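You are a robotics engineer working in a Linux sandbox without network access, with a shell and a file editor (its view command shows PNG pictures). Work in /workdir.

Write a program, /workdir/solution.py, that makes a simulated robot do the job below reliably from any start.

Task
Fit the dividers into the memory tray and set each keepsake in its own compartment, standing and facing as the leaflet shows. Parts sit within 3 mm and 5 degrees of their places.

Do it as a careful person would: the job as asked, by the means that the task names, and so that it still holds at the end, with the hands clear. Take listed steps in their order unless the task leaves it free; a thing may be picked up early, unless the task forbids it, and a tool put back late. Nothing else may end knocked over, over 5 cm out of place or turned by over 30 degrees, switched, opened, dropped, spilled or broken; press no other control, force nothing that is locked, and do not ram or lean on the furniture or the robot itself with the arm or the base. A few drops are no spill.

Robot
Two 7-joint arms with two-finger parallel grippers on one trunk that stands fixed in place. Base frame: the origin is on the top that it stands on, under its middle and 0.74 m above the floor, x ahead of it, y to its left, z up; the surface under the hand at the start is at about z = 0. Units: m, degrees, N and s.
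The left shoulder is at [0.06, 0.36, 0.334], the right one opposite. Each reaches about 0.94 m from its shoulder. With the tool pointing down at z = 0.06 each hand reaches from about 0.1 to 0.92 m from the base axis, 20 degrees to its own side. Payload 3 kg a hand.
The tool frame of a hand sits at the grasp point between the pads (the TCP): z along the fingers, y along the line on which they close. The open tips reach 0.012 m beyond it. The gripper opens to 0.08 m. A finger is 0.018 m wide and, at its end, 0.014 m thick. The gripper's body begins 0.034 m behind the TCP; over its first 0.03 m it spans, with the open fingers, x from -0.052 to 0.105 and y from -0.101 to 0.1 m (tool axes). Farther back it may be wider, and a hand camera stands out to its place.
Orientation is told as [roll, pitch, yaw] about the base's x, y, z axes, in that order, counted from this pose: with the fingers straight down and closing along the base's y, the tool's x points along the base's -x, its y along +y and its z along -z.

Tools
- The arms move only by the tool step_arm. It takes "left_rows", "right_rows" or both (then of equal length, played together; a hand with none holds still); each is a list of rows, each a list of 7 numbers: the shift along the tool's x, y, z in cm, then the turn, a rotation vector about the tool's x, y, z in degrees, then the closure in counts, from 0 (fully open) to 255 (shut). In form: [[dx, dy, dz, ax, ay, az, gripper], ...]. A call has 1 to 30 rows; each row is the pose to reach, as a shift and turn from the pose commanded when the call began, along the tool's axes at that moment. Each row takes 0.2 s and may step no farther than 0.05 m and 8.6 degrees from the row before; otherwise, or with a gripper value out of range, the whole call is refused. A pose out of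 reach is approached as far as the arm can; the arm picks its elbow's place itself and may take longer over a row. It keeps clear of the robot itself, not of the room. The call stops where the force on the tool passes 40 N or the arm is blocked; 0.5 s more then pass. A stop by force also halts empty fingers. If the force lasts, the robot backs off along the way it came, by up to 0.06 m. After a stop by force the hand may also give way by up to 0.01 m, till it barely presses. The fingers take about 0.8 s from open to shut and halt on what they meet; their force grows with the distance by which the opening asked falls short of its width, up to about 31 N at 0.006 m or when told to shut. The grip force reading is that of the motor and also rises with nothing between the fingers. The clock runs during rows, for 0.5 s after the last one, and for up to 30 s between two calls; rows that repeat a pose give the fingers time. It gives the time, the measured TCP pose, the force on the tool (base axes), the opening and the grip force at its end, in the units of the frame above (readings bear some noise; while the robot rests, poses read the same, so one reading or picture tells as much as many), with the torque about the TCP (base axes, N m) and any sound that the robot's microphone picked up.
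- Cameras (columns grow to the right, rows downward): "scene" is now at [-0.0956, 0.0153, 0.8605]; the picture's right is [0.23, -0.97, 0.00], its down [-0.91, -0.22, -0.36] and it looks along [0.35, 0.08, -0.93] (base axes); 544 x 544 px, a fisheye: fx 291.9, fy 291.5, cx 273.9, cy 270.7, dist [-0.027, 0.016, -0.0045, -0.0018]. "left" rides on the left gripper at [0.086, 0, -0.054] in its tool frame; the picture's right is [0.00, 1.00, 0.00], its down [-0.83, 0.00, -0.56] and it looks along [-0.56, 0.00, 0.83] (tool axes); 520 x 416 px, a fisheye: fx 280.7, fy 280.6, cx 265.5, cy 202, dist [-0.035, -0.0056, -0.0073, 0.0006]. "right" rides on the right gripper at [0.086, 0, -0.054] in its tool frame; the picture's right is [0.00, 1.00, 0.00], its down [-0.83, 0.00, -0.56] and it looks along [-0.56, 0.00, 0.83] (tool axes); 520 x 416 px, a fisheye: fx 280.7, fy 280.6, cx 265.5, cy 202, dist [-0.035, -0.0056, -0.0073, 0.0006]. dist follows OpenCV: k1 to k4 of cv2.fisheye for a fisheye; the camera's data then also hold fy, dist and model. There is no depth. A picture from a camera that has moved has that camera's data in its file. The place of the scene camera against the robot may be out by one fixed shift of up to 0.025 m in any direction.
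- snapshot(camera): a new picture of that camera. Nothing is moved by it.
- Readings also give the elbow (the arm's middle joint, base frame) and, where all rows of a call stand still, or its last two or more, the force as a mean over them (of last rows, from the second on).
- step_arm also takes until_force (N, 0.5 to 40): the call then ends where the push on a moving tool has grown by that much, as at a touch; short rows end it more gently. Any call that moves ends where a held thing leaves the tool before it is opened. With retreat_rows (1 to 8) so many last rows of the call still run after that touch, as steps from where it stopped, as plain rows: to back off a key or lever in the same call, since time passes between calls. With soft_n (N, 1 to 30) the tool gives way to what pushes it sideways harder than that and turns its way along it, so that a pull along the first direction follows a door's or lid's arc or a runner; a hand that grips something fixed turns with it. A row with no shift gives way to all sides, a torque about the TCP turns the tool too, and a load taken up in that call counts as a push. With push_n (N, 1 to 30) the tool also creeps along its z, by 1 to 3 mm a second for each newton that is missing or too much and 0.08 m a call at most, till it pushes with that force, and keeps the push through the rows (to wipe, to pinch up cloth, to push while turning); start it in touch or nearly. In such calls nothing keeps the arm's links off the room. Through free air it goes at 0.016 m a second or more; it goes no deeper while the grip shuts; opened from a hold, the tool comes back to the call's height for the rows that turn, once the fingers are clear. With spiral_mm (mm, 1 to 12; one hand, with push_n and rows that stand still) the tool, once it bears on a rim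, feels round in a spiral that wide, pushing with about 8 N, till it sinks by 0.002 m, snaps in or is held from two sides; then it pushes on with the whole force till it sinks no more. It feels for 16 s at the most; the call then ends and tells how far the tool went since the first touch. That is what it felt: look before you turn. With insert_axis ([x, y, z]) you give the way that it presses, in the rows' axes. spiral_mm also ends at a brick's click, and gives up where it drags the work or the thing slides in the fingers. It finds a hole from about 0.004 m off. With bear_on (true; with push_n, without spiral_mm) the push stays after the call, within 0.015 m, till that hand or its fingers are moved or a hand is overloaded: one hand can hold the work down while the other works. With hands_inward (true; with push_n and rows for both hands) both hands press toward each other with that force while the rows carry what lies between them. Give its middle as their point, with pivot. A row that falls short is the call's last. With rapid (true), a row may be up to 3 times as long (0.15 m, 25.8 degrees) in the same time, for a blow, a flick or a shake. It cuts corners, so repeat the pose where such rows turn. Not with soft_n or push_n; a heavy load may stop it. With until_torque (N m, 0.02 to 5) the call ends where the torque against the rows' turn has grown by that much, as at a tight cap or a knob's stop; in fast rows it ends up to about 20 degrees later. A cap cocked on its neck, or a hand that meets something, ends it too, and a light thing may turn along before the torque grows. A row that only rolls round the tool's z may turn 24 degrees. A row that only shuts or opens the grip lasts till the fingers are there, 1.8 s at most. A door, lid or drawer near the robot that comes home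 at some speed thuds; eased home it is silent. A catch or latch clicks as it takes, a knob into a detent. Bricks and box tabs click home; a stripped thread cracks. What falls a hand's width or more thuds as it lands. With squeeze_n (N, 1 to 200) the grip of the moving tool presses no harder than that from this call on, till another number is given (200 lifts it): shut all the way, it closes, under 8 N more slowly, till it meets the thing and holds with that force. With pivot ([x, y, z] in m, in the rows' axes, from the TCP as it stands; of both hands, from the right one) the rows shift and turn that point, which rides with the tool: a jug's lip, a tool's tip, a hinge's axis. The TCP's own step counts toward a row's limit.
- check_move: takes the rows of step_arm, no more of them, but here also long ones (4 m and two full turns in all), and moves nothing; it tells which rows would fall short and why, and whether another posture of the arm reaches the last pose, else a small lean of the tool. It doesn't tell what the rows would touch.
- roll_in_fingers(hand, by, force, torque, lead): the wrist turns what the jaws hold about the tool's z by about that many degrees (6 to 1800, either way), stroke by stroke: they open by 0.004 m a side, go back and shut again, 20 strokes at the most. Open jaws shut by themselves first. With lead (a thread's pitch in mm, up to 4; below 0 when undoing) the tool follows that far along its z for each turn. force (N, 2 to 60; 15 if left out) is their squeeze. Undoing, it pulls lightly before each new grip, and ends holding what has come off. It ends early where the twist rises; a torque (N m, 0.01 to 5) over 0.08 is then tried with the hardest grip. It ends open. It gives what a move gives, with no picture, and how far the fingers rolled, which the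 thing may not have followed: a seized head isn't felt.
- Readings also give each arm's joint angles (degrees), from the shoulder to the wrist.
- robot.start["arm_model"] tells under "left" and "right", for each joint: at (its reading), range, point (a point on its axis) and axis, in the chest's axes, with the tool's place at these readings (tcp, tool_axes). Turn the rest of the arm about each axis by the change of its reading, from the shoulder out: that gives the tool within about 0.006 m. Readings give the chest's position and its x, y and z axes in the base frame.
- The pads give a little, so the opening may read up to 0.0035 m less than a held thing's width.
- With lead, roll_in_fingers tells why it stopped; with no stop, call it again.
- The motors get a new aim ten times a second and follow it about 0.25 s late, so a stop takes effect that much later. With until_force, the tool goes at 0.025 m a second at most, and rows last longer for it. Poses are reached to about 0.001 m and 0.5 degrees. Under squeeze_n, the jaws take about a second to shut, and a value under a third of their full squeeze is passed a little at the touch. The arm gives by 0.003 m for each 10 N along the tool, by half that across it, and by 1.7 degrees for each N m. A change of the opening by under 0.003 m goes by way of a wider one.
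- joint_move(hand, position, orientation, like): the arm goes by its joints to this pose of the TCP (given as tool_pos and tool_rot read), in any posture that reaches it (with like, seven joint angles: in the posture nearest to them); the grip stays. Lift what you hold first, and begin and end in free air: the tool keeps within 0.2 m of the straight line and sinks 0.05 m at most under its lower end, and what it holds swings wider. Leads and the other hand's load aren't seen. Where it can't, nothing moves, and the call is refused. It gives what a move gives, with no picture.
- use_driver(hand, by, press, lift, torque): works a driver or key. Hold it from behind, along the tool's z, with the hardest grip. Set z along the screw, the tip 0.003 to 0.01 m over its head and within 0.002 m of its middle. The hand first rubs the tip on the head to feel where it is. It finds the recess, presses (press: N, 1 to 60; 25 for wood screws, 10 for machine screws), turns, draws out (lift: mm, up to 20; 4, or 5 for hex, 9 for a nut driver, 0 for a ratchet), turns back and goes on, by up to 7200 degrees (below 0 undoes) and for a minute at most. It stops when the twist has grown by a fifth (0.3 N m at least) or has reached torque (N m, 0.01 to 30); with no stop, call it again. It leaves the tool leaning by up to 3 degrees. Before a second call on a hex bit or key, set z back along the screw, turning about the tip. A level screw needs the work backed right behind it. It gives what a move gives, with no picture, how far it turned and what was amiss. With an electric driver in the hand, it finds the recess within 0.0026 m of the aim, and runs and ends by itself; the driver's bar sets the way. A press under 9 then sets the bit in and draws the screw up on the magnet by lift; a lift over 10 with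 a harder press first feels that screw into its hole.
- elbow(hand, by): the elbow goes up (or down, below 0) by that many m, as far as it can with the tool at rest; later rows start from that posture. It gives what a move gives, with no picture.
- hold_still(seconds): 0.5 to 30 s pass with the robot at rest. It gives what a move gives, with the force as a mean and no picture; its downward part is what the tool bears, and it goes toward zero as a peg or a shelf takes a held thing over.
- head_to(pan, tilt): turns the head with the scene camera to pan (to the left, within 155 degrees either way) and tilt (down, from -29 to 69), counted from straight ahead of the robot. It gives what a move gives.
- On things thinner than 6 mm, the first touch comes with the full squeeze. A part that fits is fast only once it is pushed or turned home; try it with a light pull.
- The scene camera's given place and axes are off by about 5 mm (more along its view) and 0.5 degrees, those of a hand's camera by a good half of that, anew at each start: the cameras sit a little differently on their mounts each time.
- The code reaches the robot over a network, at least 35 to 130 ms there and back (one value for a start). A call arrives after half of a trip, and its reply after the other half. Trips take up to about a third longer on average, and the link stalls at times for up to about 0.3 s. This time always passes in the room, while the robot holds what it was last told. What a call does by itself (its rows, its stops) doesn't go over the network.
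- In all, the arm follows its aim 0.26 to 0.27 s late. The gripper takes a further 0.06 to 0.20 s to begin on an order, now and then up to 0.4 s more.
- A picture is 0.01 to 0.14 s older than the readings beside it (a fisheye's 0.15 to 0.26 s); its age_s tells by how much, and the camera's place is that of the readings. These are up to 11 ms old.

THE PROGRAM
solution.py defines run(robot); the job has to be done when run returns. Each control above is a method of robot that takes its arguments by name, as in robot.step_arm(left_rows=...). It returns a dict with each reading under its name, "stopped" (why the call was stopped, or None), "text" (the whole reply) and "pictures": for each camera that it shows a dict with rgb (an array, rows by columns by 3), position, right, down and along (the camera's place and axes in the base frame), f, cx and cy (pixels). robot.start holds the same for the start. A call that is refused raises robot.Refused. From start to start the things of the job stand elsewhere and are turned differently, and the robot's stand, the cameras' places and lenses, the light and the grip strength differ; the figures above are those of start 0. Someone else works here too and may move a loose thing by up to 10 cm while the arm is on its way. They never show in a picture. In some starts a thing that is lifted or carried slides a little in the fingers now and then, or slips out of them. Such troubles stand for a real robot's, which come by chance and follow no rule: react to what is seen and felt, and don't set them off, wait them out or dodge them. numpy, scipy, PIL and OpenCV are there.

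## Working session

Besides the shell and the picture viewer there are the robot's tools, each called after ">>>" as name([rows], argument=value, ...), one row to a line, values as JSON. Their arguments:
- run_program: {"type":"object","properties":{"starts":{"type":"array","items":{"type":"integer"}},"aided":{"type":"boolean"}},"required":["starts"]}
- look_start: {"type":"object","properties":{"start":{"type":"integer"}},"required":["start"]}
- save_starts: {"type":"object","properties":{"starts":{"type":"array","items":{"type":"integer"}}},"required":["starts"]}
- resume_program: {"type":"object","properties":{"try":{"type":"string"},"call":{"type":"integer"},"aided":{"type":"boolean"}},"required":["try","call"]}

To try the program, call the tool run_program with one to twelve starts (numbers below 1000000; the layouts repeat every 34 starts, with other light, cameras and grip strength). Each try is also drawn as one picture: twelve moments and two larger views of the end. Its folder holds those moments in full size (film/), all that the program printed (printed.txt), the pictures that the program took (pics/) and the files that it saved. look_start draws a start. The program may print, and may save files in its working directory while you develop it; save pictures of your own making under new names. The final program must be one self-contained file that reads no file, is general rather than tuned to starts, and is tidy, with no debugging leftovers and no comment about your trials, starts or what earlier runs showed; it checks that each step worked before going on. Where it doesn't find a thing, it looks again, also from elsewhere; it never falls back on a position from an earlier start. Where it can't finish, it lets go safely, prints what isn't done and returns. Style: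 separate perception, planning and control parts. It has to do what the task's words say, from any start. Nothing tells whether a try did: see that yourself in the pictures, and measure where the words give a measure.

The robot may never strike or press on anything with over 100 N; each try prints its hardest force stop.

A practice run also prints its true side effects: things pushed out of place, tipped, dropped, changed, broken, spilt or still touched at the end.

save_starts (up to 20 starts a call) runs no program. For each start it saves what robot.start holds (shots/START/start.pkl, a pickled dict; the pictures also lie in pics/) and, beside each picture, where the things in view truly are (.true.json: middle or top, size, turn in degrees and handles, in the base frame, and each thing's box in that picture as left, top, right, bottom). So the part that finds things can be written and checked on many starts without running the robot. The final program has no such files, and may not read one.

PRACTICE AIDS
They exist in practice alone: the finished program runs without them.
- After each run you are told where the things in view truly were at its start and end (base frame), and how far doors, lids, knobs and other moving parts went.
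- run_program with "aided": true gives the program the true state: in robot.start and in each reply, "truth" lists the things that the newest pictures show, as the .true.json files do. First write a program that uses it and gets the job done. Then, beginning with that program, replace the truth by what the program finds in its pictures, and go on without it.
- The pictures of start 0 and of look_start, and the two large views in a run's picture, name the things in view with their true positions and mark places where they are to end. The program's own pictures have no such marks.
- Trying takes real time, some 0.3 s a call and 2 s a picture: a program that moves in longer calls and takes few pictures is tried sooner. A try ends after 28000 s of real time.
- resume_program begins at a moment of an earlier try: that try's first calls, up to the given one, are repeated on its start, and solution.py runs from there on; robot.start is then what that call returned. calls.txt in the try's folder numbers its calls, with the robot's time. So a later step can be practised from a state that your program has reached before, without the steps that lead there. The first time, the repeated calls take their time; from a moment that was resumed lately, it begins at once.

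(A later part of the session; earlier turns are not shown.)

View /workdir/pics/m.png

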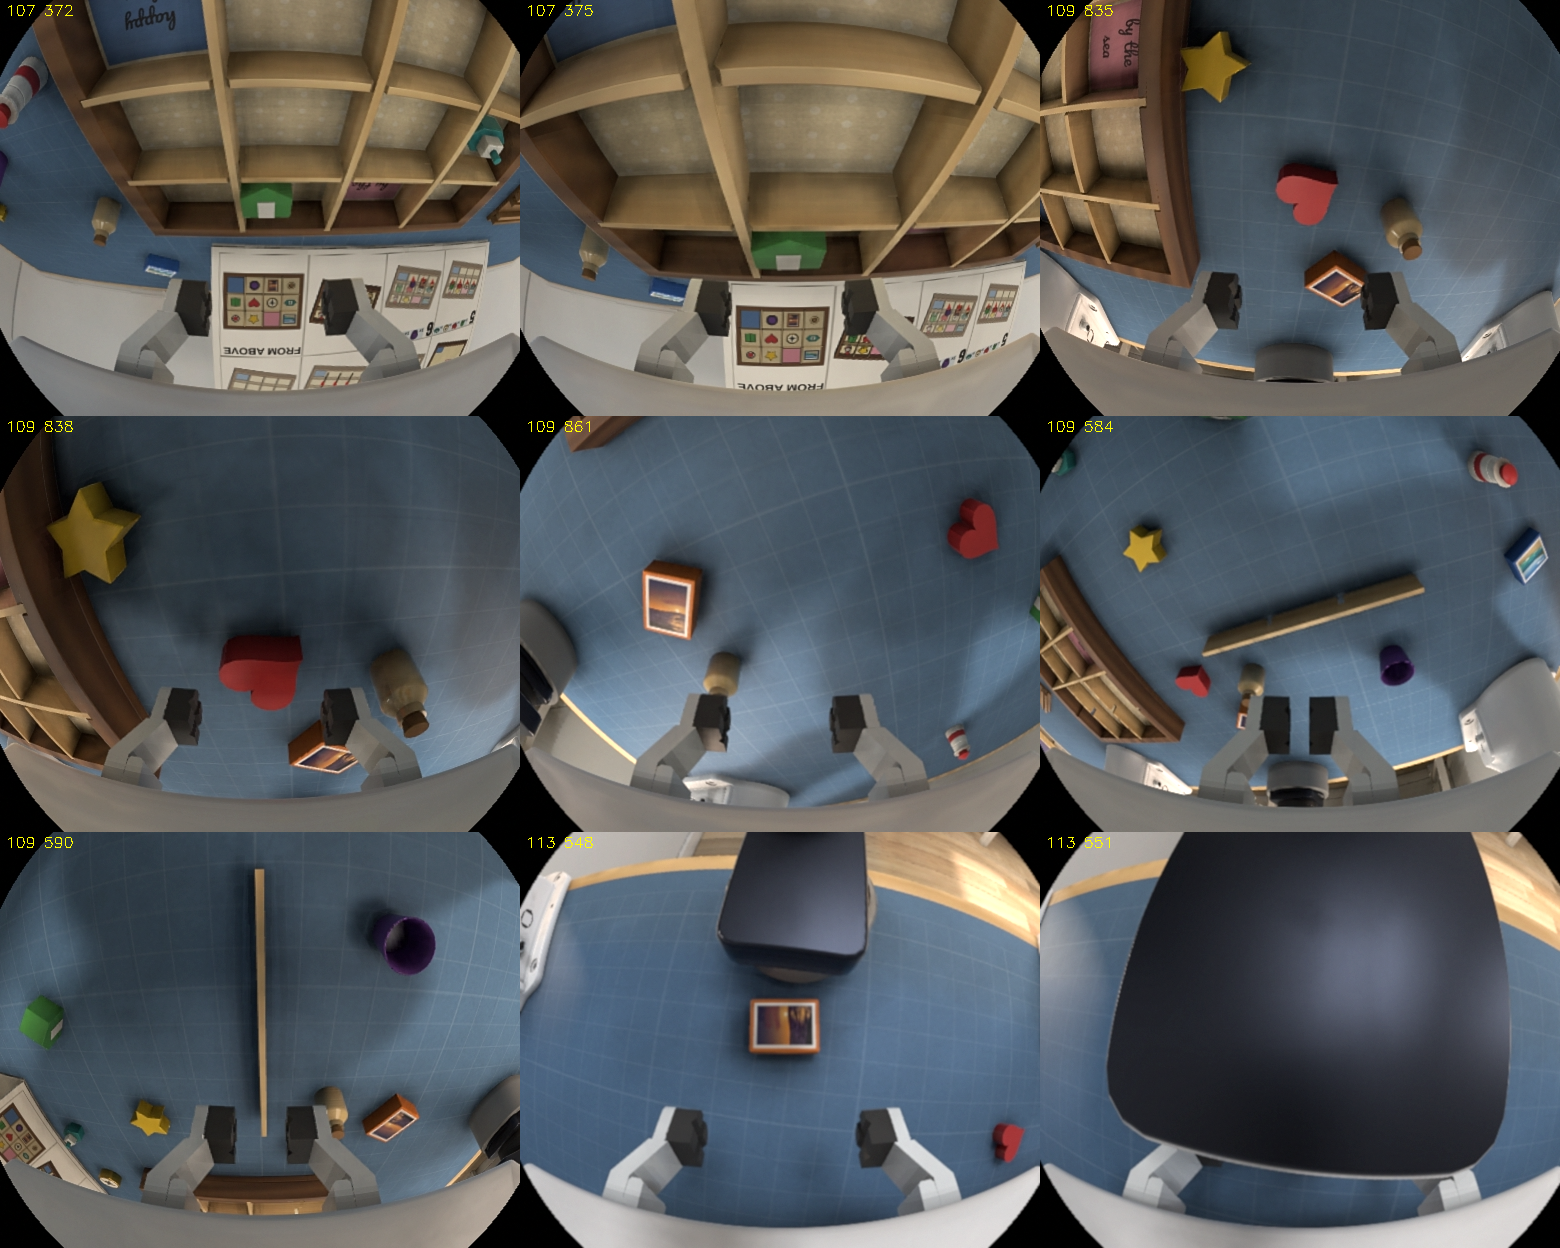

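```bash
cd /workdir && wc -l src/*.py && cat src/a_base.py && cat src/b_robot.py
```

```text
   197 src/a_base.py
   205 src/b_kit.py
   120 src/b_robot.py
   725 src/c_perception.py
   489 src/d_planning.py
   254 src/e_control.py
   608 src/f_task.py
  2598 total
"""Fits the dividers into the memory tray and sets each keepsake in its compartment.

Parts of this file:
  geometry    poses and solids
  the kit     shapes of the things, and where the leaflet wants them
  perception  cameras, finding things, fitting their shapes to pictures
  planning    arm postures, clearance, paths, choice of hand and grip
  control     guarded motions of the robot
  the job     the steps in the leaflet's order, each checked before the next

Lengths are in metres (in millimetres where shapes are written down), angles in degrees,
poses are 4 x 4 matrices in the base frame.
"""
from dataclasses import dataclass, field, replace
from functools import cached_property
from itertools import chain, product

import cv2
import numpy as np
from scipy import ndimage
from scipy.optimize import least_squares, linear_sum_assignment
from scipy.sparse.csgraph import dijkstra
from scipy.spatial import ConvexHull
from scipy.spatial.transform import Rotation

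MM = 1e-3
HANDS = ("left", "right")


# ======================================================================================
# Geometry
# ======================================================================================

def turn(axis, degrees):
    """Rotation matrices about "x", "y" or "z", one for each angle."""
    k = "xyz".index(axis)
    i, j = (k + 1) % 3, (k + 2) % 3
    angle = np.radians(degrees)
    matrix = np.zeros(np.shape(angle) + (3, 3))
    matrix[..., k, k] = 1
    matrix[..., i, i] = matrix[..., j, j] = np.cos(angle)
    matrix[..., j, i] = np.sin(angle)
    matrix[..., i, j] = -np.sin(angle)
    return matrix


def pose(position=(0, 0, 0), rotation=None):
    matrix = np.eye(4)
    matrix[:3, 3] = position
    if rotation is not None:
        matrix[:3, :3] = rotation
    return matrix


def flat_pose(x, y, yaw=0.0, z=0.0):
    return pose((x, y, z), turn("z", yaw))


def twist(vector):
    """The pose of a shift (m) and a rotation vector (rad)."""
    return pose(vector[:3], Rotation.from_rotvec(vector[3:]).as_matrix())


def inverse(frame):
    return pose(-frame[:3, :3].T @ frame[:3, 3], frame[:3, :3].T)


def apply(frame, points):
    return np.asarray(points) @ frame[:3, :3].T + frame[:3, 3]


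def raised(frame, height):
    return pose((0, 0, height)) @ frame


def yaw_of(frame):
    return np.degrees(np.arctan2(frame[1, 0], frame[0, 0]))


def tilt_of(frame):
    return np.degrees(np.arccos(np.clip(frame[2, 2], -1, 1)))


def rotation_vector(matrix):
    return Rotation.from_matrix(matrix[:3, :3]).as_rotvec(degrees=True)


def difference(a, b):
    """Distance and angle between two poses."""
    return np.linalg.norm(a[:3, 3] - b[:3, 3]), np.linalg.norm(rotation_vector(inverse(a) @ b))


def wrap(angle, period=360.0):
    return (angle + period / 2) % period - period / 2


def unit(vector):
    return vector / (np.linalg.norm(vector, axis=-1, keepdims=True) + 1e-12)


def box(x, y, z):
    """Corners of a box from its ranges along the three axes."""
    return np.array(list(product(x, y, z)), float)


def prism(outline, bottom, top):
    return np.array([(x, y, z) for x, y in outline for z in (bottom, top)], float)


def circle(radius, centre=(0, 0), sides=24):
    angles = np.linspace(0, 2 * np.pi, sides, endpoint=False)
    return np.column_stack([np.cos(angles), np.sin(angles)]) * radius + centre


def lathe(*rings, sides=24):
    """Corners of a round body from (radius, height) pairs."""
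    return np.array([(x, y, z) for radius, z in rings for x, y in circle(radius, sides=sides)])


class Solid:
    """A union of convex pieces, each given as (paint, corners in mm)."""

    def __init__(self, *pieces, spacing=1.5):
        planes, paints, starts, points, tangents = [], [], [], [], []
        for paint, corners in pieces:
            hull = ConvexHull(corners * MM)
            _, first, face_of = np.unique(hull.equations.round(6), axis=0,
                                          return_index=True, return_inverse=True)
            starts.append(len(planes))
            planes.extend(hull.equations[first])
            paints.extend([PAINT_NAMES.index(paint)] * len(first))
            for facet, k in product(range(len(hull.simplices)), range(3)):
                if face_of[facet] < face_of[hull.neighbors[facet, k]]:
                    a, b = hull.points[np.delete(hull.simplices[facet], k)]
                    count = int(round(np.linalg.norm(b - a) / (spacing * MM)))
                    points.extend(a + (b - a) * (i + 0.5) / count for i in range(count))
                    tangents.extend([unit(b - a)] * count)
        self.planes, self.paints, self.starts = np.array(planes), np.array(paints), np.array(starts)
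        self.piece_of = np.searchsorted(self.starts, np.arange(len(planes)), side="right") - 1
        _, distinct = np.unique((np.array(points) / (0.4 * MM)).round(), axis=0, return_index=True)
        self.edge_points = np.array(points)[distinct]
        self.edge_tangents = np.array(tangents)[distinct]
        corners = np.vstack([corners for _, corners in pieces]) * MM
        self.corners = corners[ConvexHull(corners).vertices]
        self.low, self.high = corners.min(0), corners.max(0)
        self.centre = (self.low + self.high) / 2
        self.radius = np.linalg.norm(corners - self.centre, axis=1).max()
        self.grain = min(self.radius / 18, (self.high - self.low).min() / 2.5)   # a step that resolves its shape
        self.reach = np.linalg.norm(corners, axis=1).max()
        self.is_long = self.radius > 0.08

    def cast(self, origin, rays):
        """Distance to the first face that each ray meets (inf for none), and that face."""
        depth, face = np.full(len(rays), np.inf), np.zeros(len(rays), int)
        offset = self.centre - origin
        near = np.flatnonzero(offset @ offset - (rays @ offset) ** 2 < self.radius ** 2)
        if len(near):
            slope = rays[near] @ self.planes[:, :3].T
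            slope[np.abs(slope) < 1e-9] = 1e-9
            reach = -(self.planes[:, :3] @ origin + self.planes[:, 3]) / slope
            entries = np.where(slope < 0, reach, -np.inf)
            enter = np.maximum.reduceat(entries, self.starts, axis=1)
            leave = np.minimum.reduceat(np.where(slope > 0, reach, np.inf), self.starts, axis=1)
            enter[(enter > leave) | (enter < 0)] = np.inf
            piece = enter.argmin(axis=1)
            depth[near] = enter.min(axis=1)
            face[near] = np.where(self.piece_of == piece[:, None], entries, -np.inf).argmax(axis=1)
        return depth, face

    @cached_property
    def surface(self):
        """Points strewn thickly over the surface, and the face of each."""
        random, points, faces = np.random.default_rng(0), [], []
        while len(points) < 4000:
            origin = self.centre + 10 * self.radius * unit(random.normal(size=3))
            rays = unit(random.uniform(self.low, self.high, (40, 3)) - origin)
            depth, face = self.cast(origin, rays)
            hit = np.isfinite(depth)
            points.extend(origin + rays[hit] * depth[hit, None])
            faces.extend(face[hit])
        return np.array(points), np.array(faces)

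    @cached_property
    def skin(self):
        """A few of the surface's points, spread evenly, and the face of each."""
        (points, faces), chosen, gaps = self.surface, [0], np.inf
        for _ in range(299):
            gaps = np.minimum(gaps, np.linalg.norm(points - points[chosen[-1]], axis=1))
            chosen.append(gaps.argmax())
        return points[chosen], faces[chosen]

    def distance(self, points):
        """About how far the points are from the solid; below 0 inside."""
        heights = points @ self.planes[:, :3].T + self.planes[:, 3]
        return np.maximum.reduceat(heights, self.starts, axis=-1).min(axis=-1)




# ======================================================================================
# The robot's body
# ======================================================================================

SHOULDER = np.array([0.06, -0.36, 0.334])   # of the right arm; the left one is its mirror image
UPPER_ARM, FOREARM, WRIST_TO_TCP = np.array([[0.0825, 0, 0.316], [-0.0825, 0, 0.384], [-0.088, 0, 0.207]])
MIRROR = {"left": np.diag([1.0, -1, 1, 1]), "right": np.eye(4)}
JOINT_LOW = np.array([-164, -99, -164, 6, -164, -33, -209])
JOINT_HIGH = np.array([164, 99, 164, 174, 164, 179, 119])
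PARKED = np.array([0.0, -30, 0, 90, 0, 120, 0])
DOWN = pose(rotation=np.diag([-1.0, 1, -1]))   # the tool's axes at roll, pitch and yaw 0
TIP = 0.012                                    # the fingertips' reach beyond the TCP
FULL_OPENING = 0.08
PAD_WIDTH = 18                                 # mm

STAND = Solid(("hidden", lathe((51, 0), (51, 43))), ("hidden", box((-46, 33), (-30, 30), (43, 93))),
              ("hidden", box((-105, 73), (-26, 26), (93, 111))),
              ("hidden", np.vstack([prism(circle(20, (0, 0), 8), 111, 112), prism(circle(28, (-150, 0), 8), 780, 781)])),
              *(("hidden", prism([(x, side * 360 + s * y) for x, y in ((-95, 55), (-40, 95), (90, 95), (135, 40))
                                  for s in (-1, 1)], 0, 25)) for side in (-1, 1)),
              *(("hidden", prism(circle(68, (60, side * 360), 12), 25, 140)) for side in (-1, 1)), spacing=6)
FINGERS = {side: Solid(("hidden", box((-9, 9), (0, 14 * side), (-10, 12))),
                       ("hidden", np.vstack([box((-9, 9), (5 * side, 14 * side), (-10,)),
                                             box((-11, 11), (13 * side, 26 * side), (-26, -34))])))
           for side in (-1, 1)}
PALM = Solid(("hidden", box((-24, 24), (-101, 101), (-34, -95))),
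             ("hidden", box((-53, -24), (-24, 24), (-45, -85))),
             *(("hidden", np.array([(x, y, z) for x, z in outline for y in (-half, half)], float))
               for half, outline in ((15, [(93, -49), (108, -69), (88, -85), (71, -65)]),
                                     (8, [(24, -90), (24, -104), (80, -70), (85, -80)]))), spacing=4)

# Balls that cover each link, from the foot to the hand: x, y, z and radius in the link's frame, mm.
LINK_BALLS = [np.array(balls) * MM for balls in (
    [(0, 0, -300, 75), (-75, 0, -290, 95), (0, 0, -240, 68), (0, 0, -175, 62), (0, 0, -110, 64)],
    [(0, -55, 0, 66), (0, 55, 0, 66)],
    [(0, 0, 100, 64), (0, 0, 175, 60), (20, 0, 250, 62), (82, -50, 316, 62), (82, 50, 316, 62)],
    [(-65, 0, 70, 62), (-82, 0, 150, 58)],
    [(0, 0, -170, 62), (0, -65, -90, 45), (0, 65, -90, 45), (0, -65, 0, 58), (0, 65, 0, 58)],
    [(-10, 0, 0, 58), (-88, 0, -30, 55), (-88, 0, 30, 50)],
    [(0, 0, -130, 48), (0, -65, -130, 30), (0, 65, -130, 30), (45, 0, -85, 20), (85, 0, -62, 30),
     (-33, 0, -66, 27), *((0, y, -62, 30) for y in (-78, -39, 0, 39, 78)), (0, -30, -18, 20), (0, 30, -18, 20)])]
BALL_LINK = np.concatenate([[link] * len(balls) for link, balls in enumerate(LINK_BALLS)])
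BALL_RADIUS = np.vstack(LINK_BALLS)[:, 3]
GRIPPER_BALLS = 10   # the last so many cover what PALM and FINGERS describe more closely

# The robot keeps these balls round the gripper at least so far from the axis of either arm's column.
ENVELOPE = np.array([(x, side * y, z, radius) for side in (-1, 1) for x, y, z, radius in (
    (0, 82, -46, 26), (0, 86, -95, 22), (-35, 10, -82, 23), (-40, 13, -48, 17), (106, 11, -67, 7),
    (13, 39, 7, 9), (-13, 39, 7, 9))]) * MM
COLUMN_RADIUS = 0.1


def link_frames(hand, joints):
    """The frames of the links that carry balls, the tool last, for one posture or many."""
    q = np.moveaxis(np.asarray(joints, float), -1, 0)
    upper = turn("z", q[0]) @ turn("y", q[1]) @ turn("z", q[2])
    fore = upper @ turn("y", q[3])
    rolled = fore @ turn("z", q[4])
    bent = rolled @ turn("y", q[5])
    elbow = SHOULDER + upper @ UPPER_ARM
    wrist = elbow + fore @ FOREARM
    links = [(np.eye(3), SHOULDER), (turn("z", q[0]), SHOULDER), (upper, SHOULDER), (fore, elbow),
             (rolled, wrist), (bent, wrist), (bent @ turn("z", q[6]), wrist + bent @ WRIST_TO_TCP)]
    frames = np.tile(np.eye(4), (len(links), *q.shape[1:], 1, 1))
    for frame, (axes, origin) in zip(frames, links):
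        frame[..., :3, :3], frame[..., :3, 3] = axes, origin
    return MIRROR[hand] @ frames @ MIRROR[hand]


def tool_at(hand, joints):
    return link_frames(hand, joints)[-1]


def carried(frames, points):
    """The points, given in each of the frames, in the base frame."""
    return points @ np.swapaxes(frames[..., :3, :3], -1, -2) + frames[..., None, :3, 3]


def ball_centres(frames):
    return np.concatenate([carried(frame, balls[:, :3]) for frame, balls in zip(frames, LINK_BALLS)], axis=-2)


def body_balls(joints, looking=None):
    """Centres and radii of balls that cover both arms, but for the hand that is looking."""
    return np.vstack([np.column_stack([ball_centres(link_frames(hand, joints[hand])), BALL_RADIUS + 0.012])
                      [(BALL_LINK < 5) | (hand != looking)] for hand in HANDS])


def column_gap(tools):
    """How much nearer to the arms' columns the robot will let the gripper come, for one pose or many."""
    x, y, z = np.moveaxis(carried(tools, ENVELOPE[:, :3]), -1, 0)
    offsets = x - SHOULDER[0], np.abs(y) + SHOULDER[1], np.maximum(z - SHOULDER[2] + COLUMN_RADIUS, 0)
    return (np.linalg.norm(offsets, axis=0) - ENVELOPE[:, 3]).min(axis=-1) - COLUMN_RADIUS


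def postures(hand, tool, margin=4.0):
    """Joint angles that put the tool at this pose, sampled over the last joint."""
    tool = MIRROR[hand] @ tool @ MIRROR[hand]
    q7, branch = np.array(list(product(np.arange(JOINT_LOW[6], JOINT_HIGH[6], 2.0), (-1, 1)))).T
    bent = tool[:3, :3] @ turn("z", -q7)
    wrist = tool[:3, 3] - SHOULDER - bent @ WRIST_TO_TCP
    upper, fore = np.linalg.norm([UPPER_ARM, FOREARM], axis=1)
    straight = np.arctan2(UPPER_ARM[0], UPPER_ARM[2]) - np.arctan2(FOREARM[0], FOREARM[2])
    with np.errstate(invalid="ignore"):
        q4 = np.degrees(straight + np.arccos(((wrist ** 2).sum(axis=1) - upper ** 2 - fore ** 2)
                                             / (2 * upper * fore)))
        from_fore = turn("y", -q4) @ UPPER_ARM + FOREARM
        from_bent = np.einsum("nji,nj->ni", bent, wrist)
        spread = np.arccos(from_fore[:, 2] / np.hypot(from_bent[:, 0], from_bent[:, 2]))
    q6 = wrap(np.degrees(branch * spread - np.arctan2(from_bent[:, 0], from_bent[:, 2])) - 90) + 90
    unrolled = np.einsum("nij,nj->ni", turn("y", q6), from_bent)
    q5 = wrap(np.degrees(np.arctan2(0, from_fore[:, 0]) - np.arctan2(unrolled[:, 1], unrolled[:, 0])))
    arm = bent @ turn("y", -q6) @ turn("z", -q5) @ turn("y", -q4)
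    q1, q3 = np.degrees(np.arctan2([arm[:, 1, 2], arm[:, 2, 1]], [arm[:, 0, 2], -arm[:, 2, 0]]))
    q2 = np.degrees(np.arccos(np.clip(arm[:, 2, 2], -1, 1)))
    joints = np.vstack([np.column_stack([*shoulder, q4, q5, q6, q7])
                        for shoulder in ((q1, q2, q3), (wrap(q1 + 180), -q2, wrap(q3 + 180)))])
    return joints[np.all((joints > JOINT_LOW + margin) & (joints < JOINT_HIGH - margin), axis=1)]
```

```bash
cd /workdir && cat src/d_planning.py
```

```text
# ======================================================================================
# Planning
# ======================================================================================

HOVER = 0.075       # over a grip or a place: the hand's camera has it in the middle of its picture
HEADROOM = 0.06     # all that lies on the table is lower than this
WALL_GAP = np.array([0.0, 0.14])   # walls may stand this near to the mat, behind it and at its sides
BODY_GAP = 0.035    # kept from the robot's own body, of which BODY_SLACK may be given up at a stop
BODY_SLACK = 0.025
WORK_CENTRE = np.array([0.35, 0.0, 0.0])
MEETING_POINT = np.array([0.45, 0.0, 0.25])   # where one hand passes a thing to the other
PICK_GAP, RELEASE_GAP = 0.008, 0.002   # between each open finger and the thing
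NUDGE_OPENING = 0.008
CORNER_LEANS = (0, -15, 15, -19, -24, -29, 30, -35, 42, 50, 56)   # for reaching in beside the robot's body
NO_LOAD = np.zeros((0, 3))
JOINT_WEIGHT = np.array([1.5, 1.5, 1, 1, 0.7, 0.7, 0.3]) / 180


def other(hand):
    return HANDS[1 - HANDS.index(hand)]


def effort(start, goal):
    return np.linalg.norm((goal - start) * JOINT_WEIGHT, axis=-1)


def distances(a, b):
    """From each point of one set to each of another."""
    squares = (a ** 2).sum(axis=-1)[..., None] + (b ** 2).sum(axis=-1)[..., None, :] - 2 * a @ np.swapaxes(b, -1, -2)
    return np.sqrt(squares.clip(0))


class Space:
    """The room that one arm has, with the other arm at rest and perhaps a load in either hand."""

    def __init__(self, scene, hand, other_joints=PARKED, load=NO_LOAD, other_load=NO_LOAD):
        self.scene, self.hand = scene, hand
        frames = link_frames(other(hand), other_joints)
        self.other, self.other_load = ball_centres(frames), apply(frames[-1], other_load)
        self.loaded = len(load) > 0
        self.points = np.vstack([(0, 0, TIP), load])
        self.radii = np.concatenate([BALL_RADIUS, np.full(len(self.points), 0.004)])
        self.links = np.concatenate([BALL_LINK, np.full(len(self.points), 6)])
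        self.gripper = np.arange(len(self.radii)) >= len(BALL_RADIUS) - GRIPPER_BALLS

    def gaps(self, joints, low=False):
        """Gaps to each kind of obstacle in each posture, that to the robot's body first.

        A low gripper is among the things on the table, where hand_gap checks it instead.
        """
        frames = link_frames(self.hand, joints)
        centres = np.concatenate([ball_centres(frames), carried(frames[-1], self.points)], axis=1)
        x, y, z = np.moveaxis(centres, -1, 0)
        near, far = self.scene.table.low - WALL_GAP, self.scene.table.high + WALL_GAP
        inner = self.links < 4
        own = distances(centres, centres[:, inner]) - self.radii[inner]
        own[:, self.links[:, None] - self.links[inner] < 3] = 1
        body = np.concatenate([distances(centres, self.other) - BALL_RADIUS, own[..., self.links[inner] < 2]], axis=-1)
        body[:, self.gripper[:, None] & (np.concatenate([BALL_LINK, BALL_LINK[BALL_LINK < 2]]) == 0)] = 1
        body[:, self.links < 4, len(BALL_LINK):] = 1
        body = body.min(axis=-1) - BODY_GAP
        fixed = [body, own.min(axis=-1), np.min([far[0] - x, far[1] - y, y - near[1]], axis=0),
                 distances(centres, self.other_load).min(axis=-1, initial=1) - 0.025]
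        loose = [z - HEADROOM, STAND.distance(centres) - 0.005]
        deep = (z - self.radii < HEADROOM) & ~self.gripper & (self.links > 1)
        if low and deep.any():
            loose[0][deep] = np.min([z[deep], *(solid.distance(apply(inverse(frame), centres[deep]))
                                                for solid, frame in self.scene.solids())], axis=0) - 0.005
        if self.scene.leaflet.pose is not None:
            loose.append(LEAFLET.distance(apply(inverse(self.scene.leaflet.pose), centres)) - 0.012)
        moving = self.links > 1
        gaps = [(gap - self.radii)[:, moving].min(axis=1) for gap in fixed]
        gaps += [(gap - self.radii)[:, moving & ~(self.gripper & low)].min(axis=1) for gap in loose]
        return np.array([*gaps, column_gap(frames[-1]), *([-frames[-1][:, 2, 2] - 0.4] * self.loaded)]).T

    def options(self, tool, low=False):
        """Clear postures for a pose of the tool, and how awkward each is."""
        joints = postures(self.hand, tool)
        room = np.minimum(joints - JOINT_LOW, JOINT_HIGH - joints)
        costs = (3 * np.exp(-room / 12).sum(axis=1) + (np.abs(joints[:, [2, 4]]) / 110).sum(axis=1) ** 2
                 + np.maximum(np.abs(joints[:, 0]) - 90, 0) / 45 + np.exp((35 - joints[:, 3]) / 12)
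                 + 0.7 * np.exp(-(joints[:, 5] / 12) ** 2))
        best = np.argsort(costs)[:100:2]
        if not len(best):
            return joints, costs
        gaps = self.gaps(joints[best], low)
        clear = (gaps[:, 0] > -BODY_SLACK) & (gaps[:, 1:].min(axis=1) > 0)
        return joints[best][clear], costs[best][clear] + 1.2 * np.exp(-gaps[clear].min(axis=1) / 0.015)

    def hovering(self, hover, lows, low_costs):
        """The cost and the posture of hovering such that one of the low postures is near."""
        highs, high_costs = self.options(hover)
        change = np.abs(lows[:, None] - highs).max(axis=-1)
        costs = np.where(change < 40, (low_costs[:, None] + high_costs) / 2 + change / 60, np.inf).min(axis=0)
        return (costs.min(), highs[costs.argmin()]) if np.isfinite(costs).any() else (np.inf, None)

    def path(self, start, goal, seed=0):
        """Postures between which the joints can move evenly, from start to goal; None if there are none."""
        least = np.minimum(self.gaps(np.array([start, goal])).min(axis=0), 0) - 1e-6

        def free(a, b):
            return np.all(self.gaps(np.linspace(a, b, 2 + int(np.abs(b - a).max() / 3))) >= least)

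        if free(start, goal):
            return [goal]
        random = np.random.default_rng(seed)
        nodes = random.uniform([-150, -80, -60, 50, -30, -15, -200], [150, 60, 60, 165, 30, 15, 110], (560, 7))
        nodes[:, 5] += 180 - nodes[:, 1] - nodes[:, 3]
        nodes[:200] = np.linspace(start, goal, 200) + random.normal(0, 16, (200, 7))
        nodes[200:260] = np.repeat([start, goal], 30, axis=0) + random.normal(0, 8, (60, 7))
        for end, rise, inward in product((start, goal), (0.06, 0.14, 0.22), (0, 0.1)):
            tool = tool_at(self.hand, end)
            above = postures(self.hand, raised(pose(inward * unit(WORK_CENTRE - tool[:3, 3]) * [1, 1, 0]) @ tool, rise))
            nodes = np.vstack([nodes, above[np.argsort(effort(end, above))[:12:4]]])
        nodes = nodes[np.all((nodes > JOINT_LOW + 8) & (nodes < JOINT_HIGH - 8), axis=1)]
        nodes = np.vstack([start, goal, nodes[self.gaps(nodes).min(axis=1) > 0.005]])
        lengths = effort(nodes[:, None], nodes) ** 1.3 + 0.15
        known_free = set()
        for _ in range(600):
            distance, previous = dijkstra(lengths, indices=1, return_predecessors=True)
            if np.isinf(distance[0]):
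                break
            route = [0]
            while route[-1] != 1:
                route.append(previous[route[-1]])
            for edge in zip(route, route[1:]):
                if edge not in known_free and not free(*nodes[list(edge)]):
                    lengths[edge] = lengths[edge[::-1]] = 0
                    break
                known_free.add(edge)
            else:
                return list(nodes[route[1:]])
        return None


def gap_between(pieces, obstacles, enough=0.02):
    """The least gap between two lists of (solid, pose) pairs."""
    gap = enough
    for (piece, frame), (solid, place) in product(pieces, obstacles):
        if np.linalg.norm(frame[:3, 3] - place[:3, 3]) > piece.reach + solid.reach + gap:
            continue
        relative = inverse(place) @ frame
        corners = apply(relative, piece.corners)
        if np.all(corners.min(axis=0) < solid.high + gap) and np.all(corners.max(axis=0) > solid.low - gap):
            for body, points in ((solid, apply(relative, piece.edge_points)),
                                 (piece, apply(inverse(relative), solid.edge_points))):
                close = np.all((points > body.low - gap) & (points < body.high + gap), axis=1)
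                gap = body.distance(points[close]).min(initial=gap)
    return gap


def hand_gap(tool, opening, obstacles):
    """How far the fingers and the palm are from the table, the stand and (solid, pose) pairs."""
    pieces = [(PALM, tool), *((finger, tool @ pose((0, side * opening / 2, 0))) for side, finger in FINGERS.items())]
    lowest = min(apply(frame, piece.corners)[:, 2].min() for piece, frame in pieces)
    return gap_between(pieces, [*obstacles, (STAND, np.eye(4))], min(lowest, 0.02))


def hold_of(grip, lean=0):
    """The tool's pose in the frame of the thing that it holds."""
    centred = pose((-0.75 * TIP * np.sin(np.radians(lean)), 0, 0), turn("y", lean))
    return flat_pose(grip.x * MM, grip.y * MM, grip.angle, grip.tips * MM + TIP) @ DOWN @ centred


@dataclass
class Grasp:
    hold: np.ndarray    # the tool's pose in the frame of the part
    width: float
    cost: float = 0.0
    rest: np.ndarray = field(default_factory=lambda: np.eye(4))   # how the part is to lie at a spot on the table


def known_grasps(part, leans):
    return [Grasp(hold_of(grip, lean), grip.width * MM, grip.cost + abs(lean) / 15)
            for grip, lean in product(part.grips, leans)]


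def level_holds(part, point, heading, lean, depths):
    """Holds with the pads level, and the fingertips about so many mm under a point but clear of the table."""
    tool = flat_pose(*point[:2], heading, point[2]) @ hold_of(Grip(0, 0), lean)
    deepest = apply(tool, FINGERS[1].corners)[:, 2].min() - 2 * MM
    return [inverse(part.pose) @ raised(tool, -depth) for depth in np.unique(np.minimum(np.array(depths) * MM, deepest))]


def grounded(solid, frame):
    """The pose, shifted so that the solid lies on the table at the origin."""
    return pose((*-apply(frame, solid.centre)[:2], -apply(frame, solid.corners)[:, 2].min())) @ frame


def pinch(points):
    """Where the pads meet points in the tool's frame, and how prone those are to squeeze out; None if they would."""
    x, y, z = points.T / MM
    under = (np.abs(x) < PAD_WIDTH / 2 - 1.5) & (np.abs(z) < TIP / MM - 2)
    beside = (np.abs(x) < PAD_WIDTH / 2 + 2) & (z < TIP / MM + 1.5)
    if under.sum() < 30:
        return None
    low, high = y[under].min(), y[under].max()
    slope = max(low - y[beside].min(), y[beside].max() - high) / 3.5
    one, two = (points[under & (np.abs(y - side) < 0.5), ::2] / MM for side in (low, high))
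    apart = np.maximum(one.min(axis=0) - two.max(axis=0), two.min(axis=0) - one.max(axis=0)).clip(0)
    skew = np.linalg.norm(apart) / (high - low + 1)
    twisted = min(np.ptp(0.985 * y[under] + side * 0.174 * across[under]) for across in (x, z) for side in (-1, 1))
    return (low * MM, high * MM, slope + skew + max(high - low - twisted, 0)) if slope < 0.5 and skew < 0.45 else None


def rough_grasps(part):
    """Grasps that will do to fetch a keepsake from however it lies, and to set it down as upright as can be."""
    solid, grasps = part.solid, []
    surface = np.vstack([solid.surface[0], solid.edge_points])
    x, y, _ = part.pose[:3, 2] if 6 < tilt_of(part.pose) < 174 else part.pose[:3, 0]
    headings = np.degrees(np.arctan2(y, x)) + np.arange(0, part.period if part.stands else 360, 15)
    for heading, slide, lean in product(headings, (0, -7, 7, -13, 13, -17, 17), CORNER_LEANS):
        point = part.centre + turn("z", heading)[:, 0] * slide * MM
        for hold in level_holds(part, point, heading, lean, (9, 5, 2, -1, -6)):
            if met := pinch(apply(inverse(hold), surface)):
                low, high, flaw = met
                hold = hold @ pose((0, (low + high) / 2, 0))
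                new_lean = np.clip(np.degrees(np.arctan2(hold[2, 0], -hold[2, 2])), min(CORNER_LEANS), max(CORNER_LEANS))
                rest = grounded(solid, DOWN @ pose(rotation=turn("y", new_lean)) @ inverse(hold))
                off_middle = np.linalg.norm(apply(inverse(hold), solid.centre)[::2] - (0, 0.004))
                cost = 3 * flaw + off_middle / 0.008 + max(abs(lean), abs(new_lean)) / 15 + max(tilt_of(rest) - 10, 0) / 4
                grasps.append(Grasp(hold, high - low, cost, rest))
    return grasps


def cross_grasps(divider):
    """Grasps across a fallen divider; those near an end leave the most of it for the other hand."""
    solid, frame, grasps = divider.solid, divider.pose, []
    level = flat_pose(0, 0, -yaw_of(frame)) @ frame
    width, rest = np.ptp(apply(level, solid.corners)[:, 1]), grounded(solid, level)
    for inset, side, spin, lean in product(np.arange(0.012, solid.high[0], 0.014), (-1, 1), (0, 180), (0, -15, 20)):
        point = apply(frame, solid.centre + (side * (solid.high[0] - inset), 0, 0))
        for hold in level_holds(divider, point, yaw_of(frame) + spin, lean, (6, 3, 0)):
            depth = point[2] - apply(frame @ hold, (0, 0, TIP))[2]
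            facing_in = side * hold[0, 0] < 0
            grasps.append(Grasp(hold, width, inset / 0.03 + abs(lean) / 8 + 2 * facing_in - depth / 0.002, rest))
    return grasps


def roll_of(hold):
    """By how much the tool is rolled about a divider's length, from standing over its upper edge."""
    return np.degrees(np.arctan2(-hold[1, 2], -hold[2, 2]))


def load_of(solid, held):
    """Points that outline a held solid, in the tool's frame."""
    return apply(held, np.vstack([solid.corners[::max(len(solid.corners) // 8, 1)],
                                  np.linspace(solid.low, solid.high, 9)]))


def viewpoint(point, distance, yaw, lean=0):
    """A pose of the tool from which its camera looks at a point."""
    axes = turn("z", yaw) @ DOWN[:3, :3] @ turn("y", lean)
    return pose(point - axes @ (CAMERA_PLACE + distance * CAMERA_AXIS), axes)


@dataclass
class Stop:
    """One end of a transfer: the thing's pose there, and the tool's pose and posture over it."""
    cost: float
    frame: np.ndarray
    hover: np.ndarray
    joints: np.ndarray
    opening: float
    lift: float = 0.0    # how far over its place the thing is let go, for the fingers to have room


@dataclass
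class Transfer:
    cost: float
    part: Part
    hand: str
    grasp: Grasp
    pick: Stop
    place: Stop
    final: bool = True

    @property
    def hold(self):
        return self.grasp.hold


class Planner:
    """Chooses the hand, the grip and the postures for moving a part."""

    def __init__(self, scene):
        self.scene = scene
        self.refused = []   # (hand, tool pose) that have failed
        self.cleared = []   # the parts that have been put out of the way

    def forget(self):
        self.refused, self.cleared = [], []

    def is_refused(self, hand, tool):
        return any(hand == which and np.all(np.less(difference(tool, known), (0.006, 6)))
                   for which, known in self.refused)

    def _stop(self, part, hand, hold, frame, opening, room, lift=0.0):
        """The stop with the handiest hover from which the way down is clear, or None."""
        tool, obstacles = raised(frame @ hold, lift), self.scene.solids(part)
        if self.is_refused(hand, tool):
            return None
        space = Space(self.scene, hand, load=load_of(part.solid, inverse(hold)))
        lows = space.options(tool, low=True)
        if not len(lows[0]):
            return None
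        gate = raised(frame @ hold, self.gate_height(part, frame, hold))
        back, inward = -tool[:3, 2] * [1, 1, 0], unit((WORK_CENTRE - tool[:3, 3]) * [1, 1, 0])
        for aside in (0, 0.04, 0.08):
            hover = pose(HOVER * back + aside * inward) @ raised(frame @ hold, HOVER)
            cost, joints = space.hovering(hover, *lows)
            if joints is not None and not self.is_refused(hand, hover):
                way = [pose(share * (hover - gate)[:3, 3]) @ gate for share in (0, 0.2, 0.4, 0.7)]
                least = min(min(hand_gap(step, opening, obstacles), self.load_gap(part, step @ inverse(hold)))
                            for step in way)
                if least > 1.5 * MM:
                    cost += aside / 0.06 + lift / 0.008
                    cost += 2 * np.exp(-min(room, least) / 0.003) + 3 * np.exp(-column_gap(tool) / 0.003)
                    return Stop(cost, frame, hover, joints, opening, lift)
        return None

    def load_gap(self, part, frame):
        return gap_between([(part.solid, frame)], [*self.scene.solids(part), (STAND, np.eye(4))], 0.01)

    def gate_height(self, part, frame, hold):
        """How far to rise straight up for the fingers to clear the thing, or the thing its surroundings."""
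        heights = apply(frame, part.solid.corners)[:, 2]
        height = heights.max() - (frame @ hold)[2, 3] + TIP + 0.009
        in_tray = self.scene.tray.covers(apply(frame, part.solid.centre), part.solid.radius / 2)
        return max(height, (RIM + 8) * MM - heights.min()) if in_tray else height

    def pick_stop(self, part, hand, grasp, frame):
        tool = frame @ grasp.hold
        if column_gap(tool) < 0:
            return None
        for gap in (PICK_GAP, PICK_GAP / 2, PICK_GAP / 3):
            opening = grasp.width + 2 * gap
            room = hand_gap(tool, opening, self.scene.solids(part))
            if room > 1.5 * MM and hand_gap(tool, grasp.width + 6 * MM, [(part.solid, frame)]) > 1 * MM:
                return self._stop(part, hand, grasp.hold, frame, opening, room * gap / PICK_GAP)
        return None

    def place_stop(self, part, hand, grasp, spot):
        frame, opening = spot @ grasp.rest, grasp.width + 2 * RELEASE_GAP
        lift, room = self.release_lift(part, frame @ grasp.hold, opening)
        return None if lift is None else self._stop(part, hand, grasp.hold, frame, opening, room + 0.002, lift)

    def best_place(self, part, hand, grasp, spots):
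        stops = filter(None, (self.place_stop(part, hand, grasp, spot) for spot in spots))
        return min(stops, key=lambda stop: stop.cost, default=None)

    def release_lift(self, part, tool, opening, highest=0.022):
        """How far the tool must stay over a pose for the fingers to open there, and their room then."""
        lift, obstacles = 0.0, self.scene.solids(part)
        while lift < (0.001 if part.is_divider else highest):
            room = hand_gap(raised(tool, lift), opening, obstacles)
            if room > 1.0 * MM:
                return lift, room
            lift += max(1.05 * MM - room, 1.0 * MM)
        return None, 0.0

    def transfers(self, part, origin, spots, grasps, bound=np.inf):
        """The best way to move the part from a pose to any of some spots, if it costs less than the bound."""
        best, patience = None, 30
        for grasp, hand in sorted(product(grasps, HANDS), key=lambda way: way[0].cost):
            if grasp.cost + 1.5 > bound or patience < 0:
                break
            picks = [stop for frame in (part.alike(origin) if tilt_of(origin) < 6 else [origin])
                     if (stop := self.pick_stop(part, hand, grasp, frame)) and grasp.cost + stop.cost < bound]
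            places = [stop for spot in (spots if picks else ()) if (stop := self.place_stop(part, hand, grasp, spot))]
            patience -= bool(places)
            for pick, place in product(picks, places):
                cost = grasp.cost + pick.cost + place.cost + effort(pick.joints, place.joints)
                if cost < bound:
                    best, bound = Transfer(cost, part, hand, grasp, pick, place), cost
        return best

    def free_spots(self, part):
        """A few places on the table with room round them, the handiest first, each as a list of poses."""
        obstacles = [*self.scene.solids(part), (STAND, np.eye(4))]
        points = np.array(list(product(np.arange(0.14, 0.56, 0.04), np.arange(-0.4, 0.41, 0.04), [0.01])))
        room = np.min([solid.distance(apply(inverse(frame), points)) for solid, frame in obstacles], axis=0)
        good = (room > 0.05) & self.scene.table.holds(points, part.solid.radius + 0.03)
        awkward = np.linalg.norm(points - WORK_CENTRE, axis=1) - 3 * np.minimum(room, part.solid.radius + 0.07)
        return [[frame for yaw in range(0, 360, 45)
                 if gap_between([(part.solid, frame := flat_pose(x, y, yaw))], obstacles) > 0.018]
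                for x, y, _ in points[good][np.argsort(awkward[good])][:12:3]]

    def direct(self, part, origin):
        targets = part.alike(self.scene.target(part))
        upright = self.transfers(part, origin, targets, known_grasps(part, (0,)))
        if upright and upright.cost < 9:
            return upright
        return self.transfers(part, origin, targets, known_grasps(part, (-15, 15, -30, 30)),
                              upright.cost if upright else np.inf) or upright

    def staging(self, part, bound=np.inf):
        """A transfer to a free spot: from there the part can go straight to its place, or at least lies better."""
        for rough in (False,) * int(part.stands) + (True,) * (not part.is_divider):
            grasps = rough_grasps(part) if rough else known_grasps(part, CORNER_LEANS)
            for spots in filter(None, self.free_spots(part)):
                move = self.transfers(part, part.pose, spots, grasps, bound)
                if move is None:
                    break
                if not part.stands or self.direct(part, move.place.frame):
                    return replace(move, final=False)
        return None

    def fetching(self, divider):
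        """The best way to pick up a fallen divider. Where it can go shows only once it is in the hand."""
        best = None
        for grasp, hand in sorted(product(cross_grasps(divider), HANDS), key=lambda way: way[0].cost):
            if best and grasp.cost + 1 > best.cost:
                break
            stop = self.pick_stop(divider, hand, grasp, divider.pose)
            if stop and (best is None or grasp.cost + stop.cost < best.cost):
                best = Transfer(grasp.cost + stop.cost, divider, hand, grasp, stop, stop, final=False)
        return best

    def passing(self, divider, giver, hold):
        """The giver's posture and pose for holding a divider out, and the other hand's transfer of it from there."""
        taker, best, bound = other(giver), None, np.inf
        targets = divider.alike(self.scene.target(divider))
        fits = [(grasp, stop) for grasp in known_grasps(divider, (0, -15, 15, -30, 30))
                if (stop := self.best_place(divider, taker, grasp, targets))]
        for yaw in range(0, 360, 30):
            station = pose(MEETING_POINT, turn("z", yaw) @ turn("x", roll_of(hold) / 2)) @ pose(-divider.solid.centre)
            giving, offered, joints = self.handiest(giver, [station @ hold], PARKED)
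            for (grasp, place), frame in product(fits, divider.alike(station)):
                tool, cost = frame @ grasp.hold, giving + grasp.cost + place.cost
                if cost + 1 >= bound or self.is_refused(taker, tool) or difference(tool, offered)[0] < 0.06:
                    continue
                space, hover = Space(self.scene, taker, joints), tool @ pose((0, 0, -HOVER))
                lows = space.options(tool)
                taking, high = space.hovering(hover, *lows) if len(lows[0]) else (np.inf, None)
                if cost + taking < bound:
                    bound, pick = cost + taking, Stop(taking, frame, hover, high, FULL_OPENING / 2)
                    best = joints, offered, Transfer(bound, divider, taker, grasp, pick, place)
        return best

    def next_move(self, part):
        """A transfer of the part to its place, or else to a better spot, or else of a neighbour out of its way."""
        if part.stands:
            direct = self.direct(part, part.pose)
            if self.scene.in_compartment(part) or direct and (direct.cost < 15 or part.is_divider):
                return direct
            move = self.staging(part, direct.cost - 3 if direct else np.inf) or direct
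        else:
            move = self.fetching(part) if part.is_divider else self.staging(part)
        neighbours = {np.linalg.norm(loose.centre - part.centre): loose for loose in self.scene.loose()
                      if loose not in (part, *self.cleared) and loose.pose is not None}
        for distance in sorted(neighbours):
            if move is None and distance < 0.14 + part.solid.radius:
                move = self.staging(neighbours[distance])
                self.cleared.append(neighbours[distance])
        return move

    def redirect(self, move, final):
        """The transfer with a new stop for the part in hand: at its place if final, else anywhere safe."""
        part = move.part
        for spots in [part.alike(self.scene.target(part))] if final else self.free_spots(part):
            if stop := self.best_place(part, move.hand, move.grasp, spots):
                return replace(move, place=stop, final=final)
        return self.redirect(move, False) if final else replace(move, place=move.pick, final=False)

    def touching(self, part, x, opening, joints):
        """The hand, its hold and its stop for pressing on a part in the tray, so many mm from its middle."""
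        ways, frame = [], flat_pose(*part.pose[:2, 3], yaw_of(part.pose), part.pose[2, 3])
        for lean in (0, -15, 15, -30, 30):
            for hand, angle in product(HANDS, range(0, 360, 45)):
                hold = hold_of(Grip(0, part.solid.high[2] / MM, angle, x), lean)
                room = hand_gap(frame @ hold, opening, self.scene.solids(part))
                if room > 3 * MM and (stop := self._stop(part, hand, hold, frame, opening, room)):
                    ways.append((stop.cost + abs(lean) / 10 + effort(joints[hand], stop.joints), hand, hold, stop))
            if ways and min(way[0] for way in ways) < 5:
                break
        return min(ways, key=lambda way: way[0])[1:] if ways else None

    def handiest(self, hand, tools, start):
        """The handiest of these poses of the tool with its posture, as (cost, pose, posture)."""
        best = np.inf, None, None
        for tool in tools:
            joints, costs = Space(self.scene, hand).options(tool)
            if len(joints) and not self.is_refused(hand, tool):
                costs = costs + effort(start, joints)
                best = min(best, (costs.min(), tool, joints[costs.argmin()]), key=lambda option: option[0])
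        return best
```

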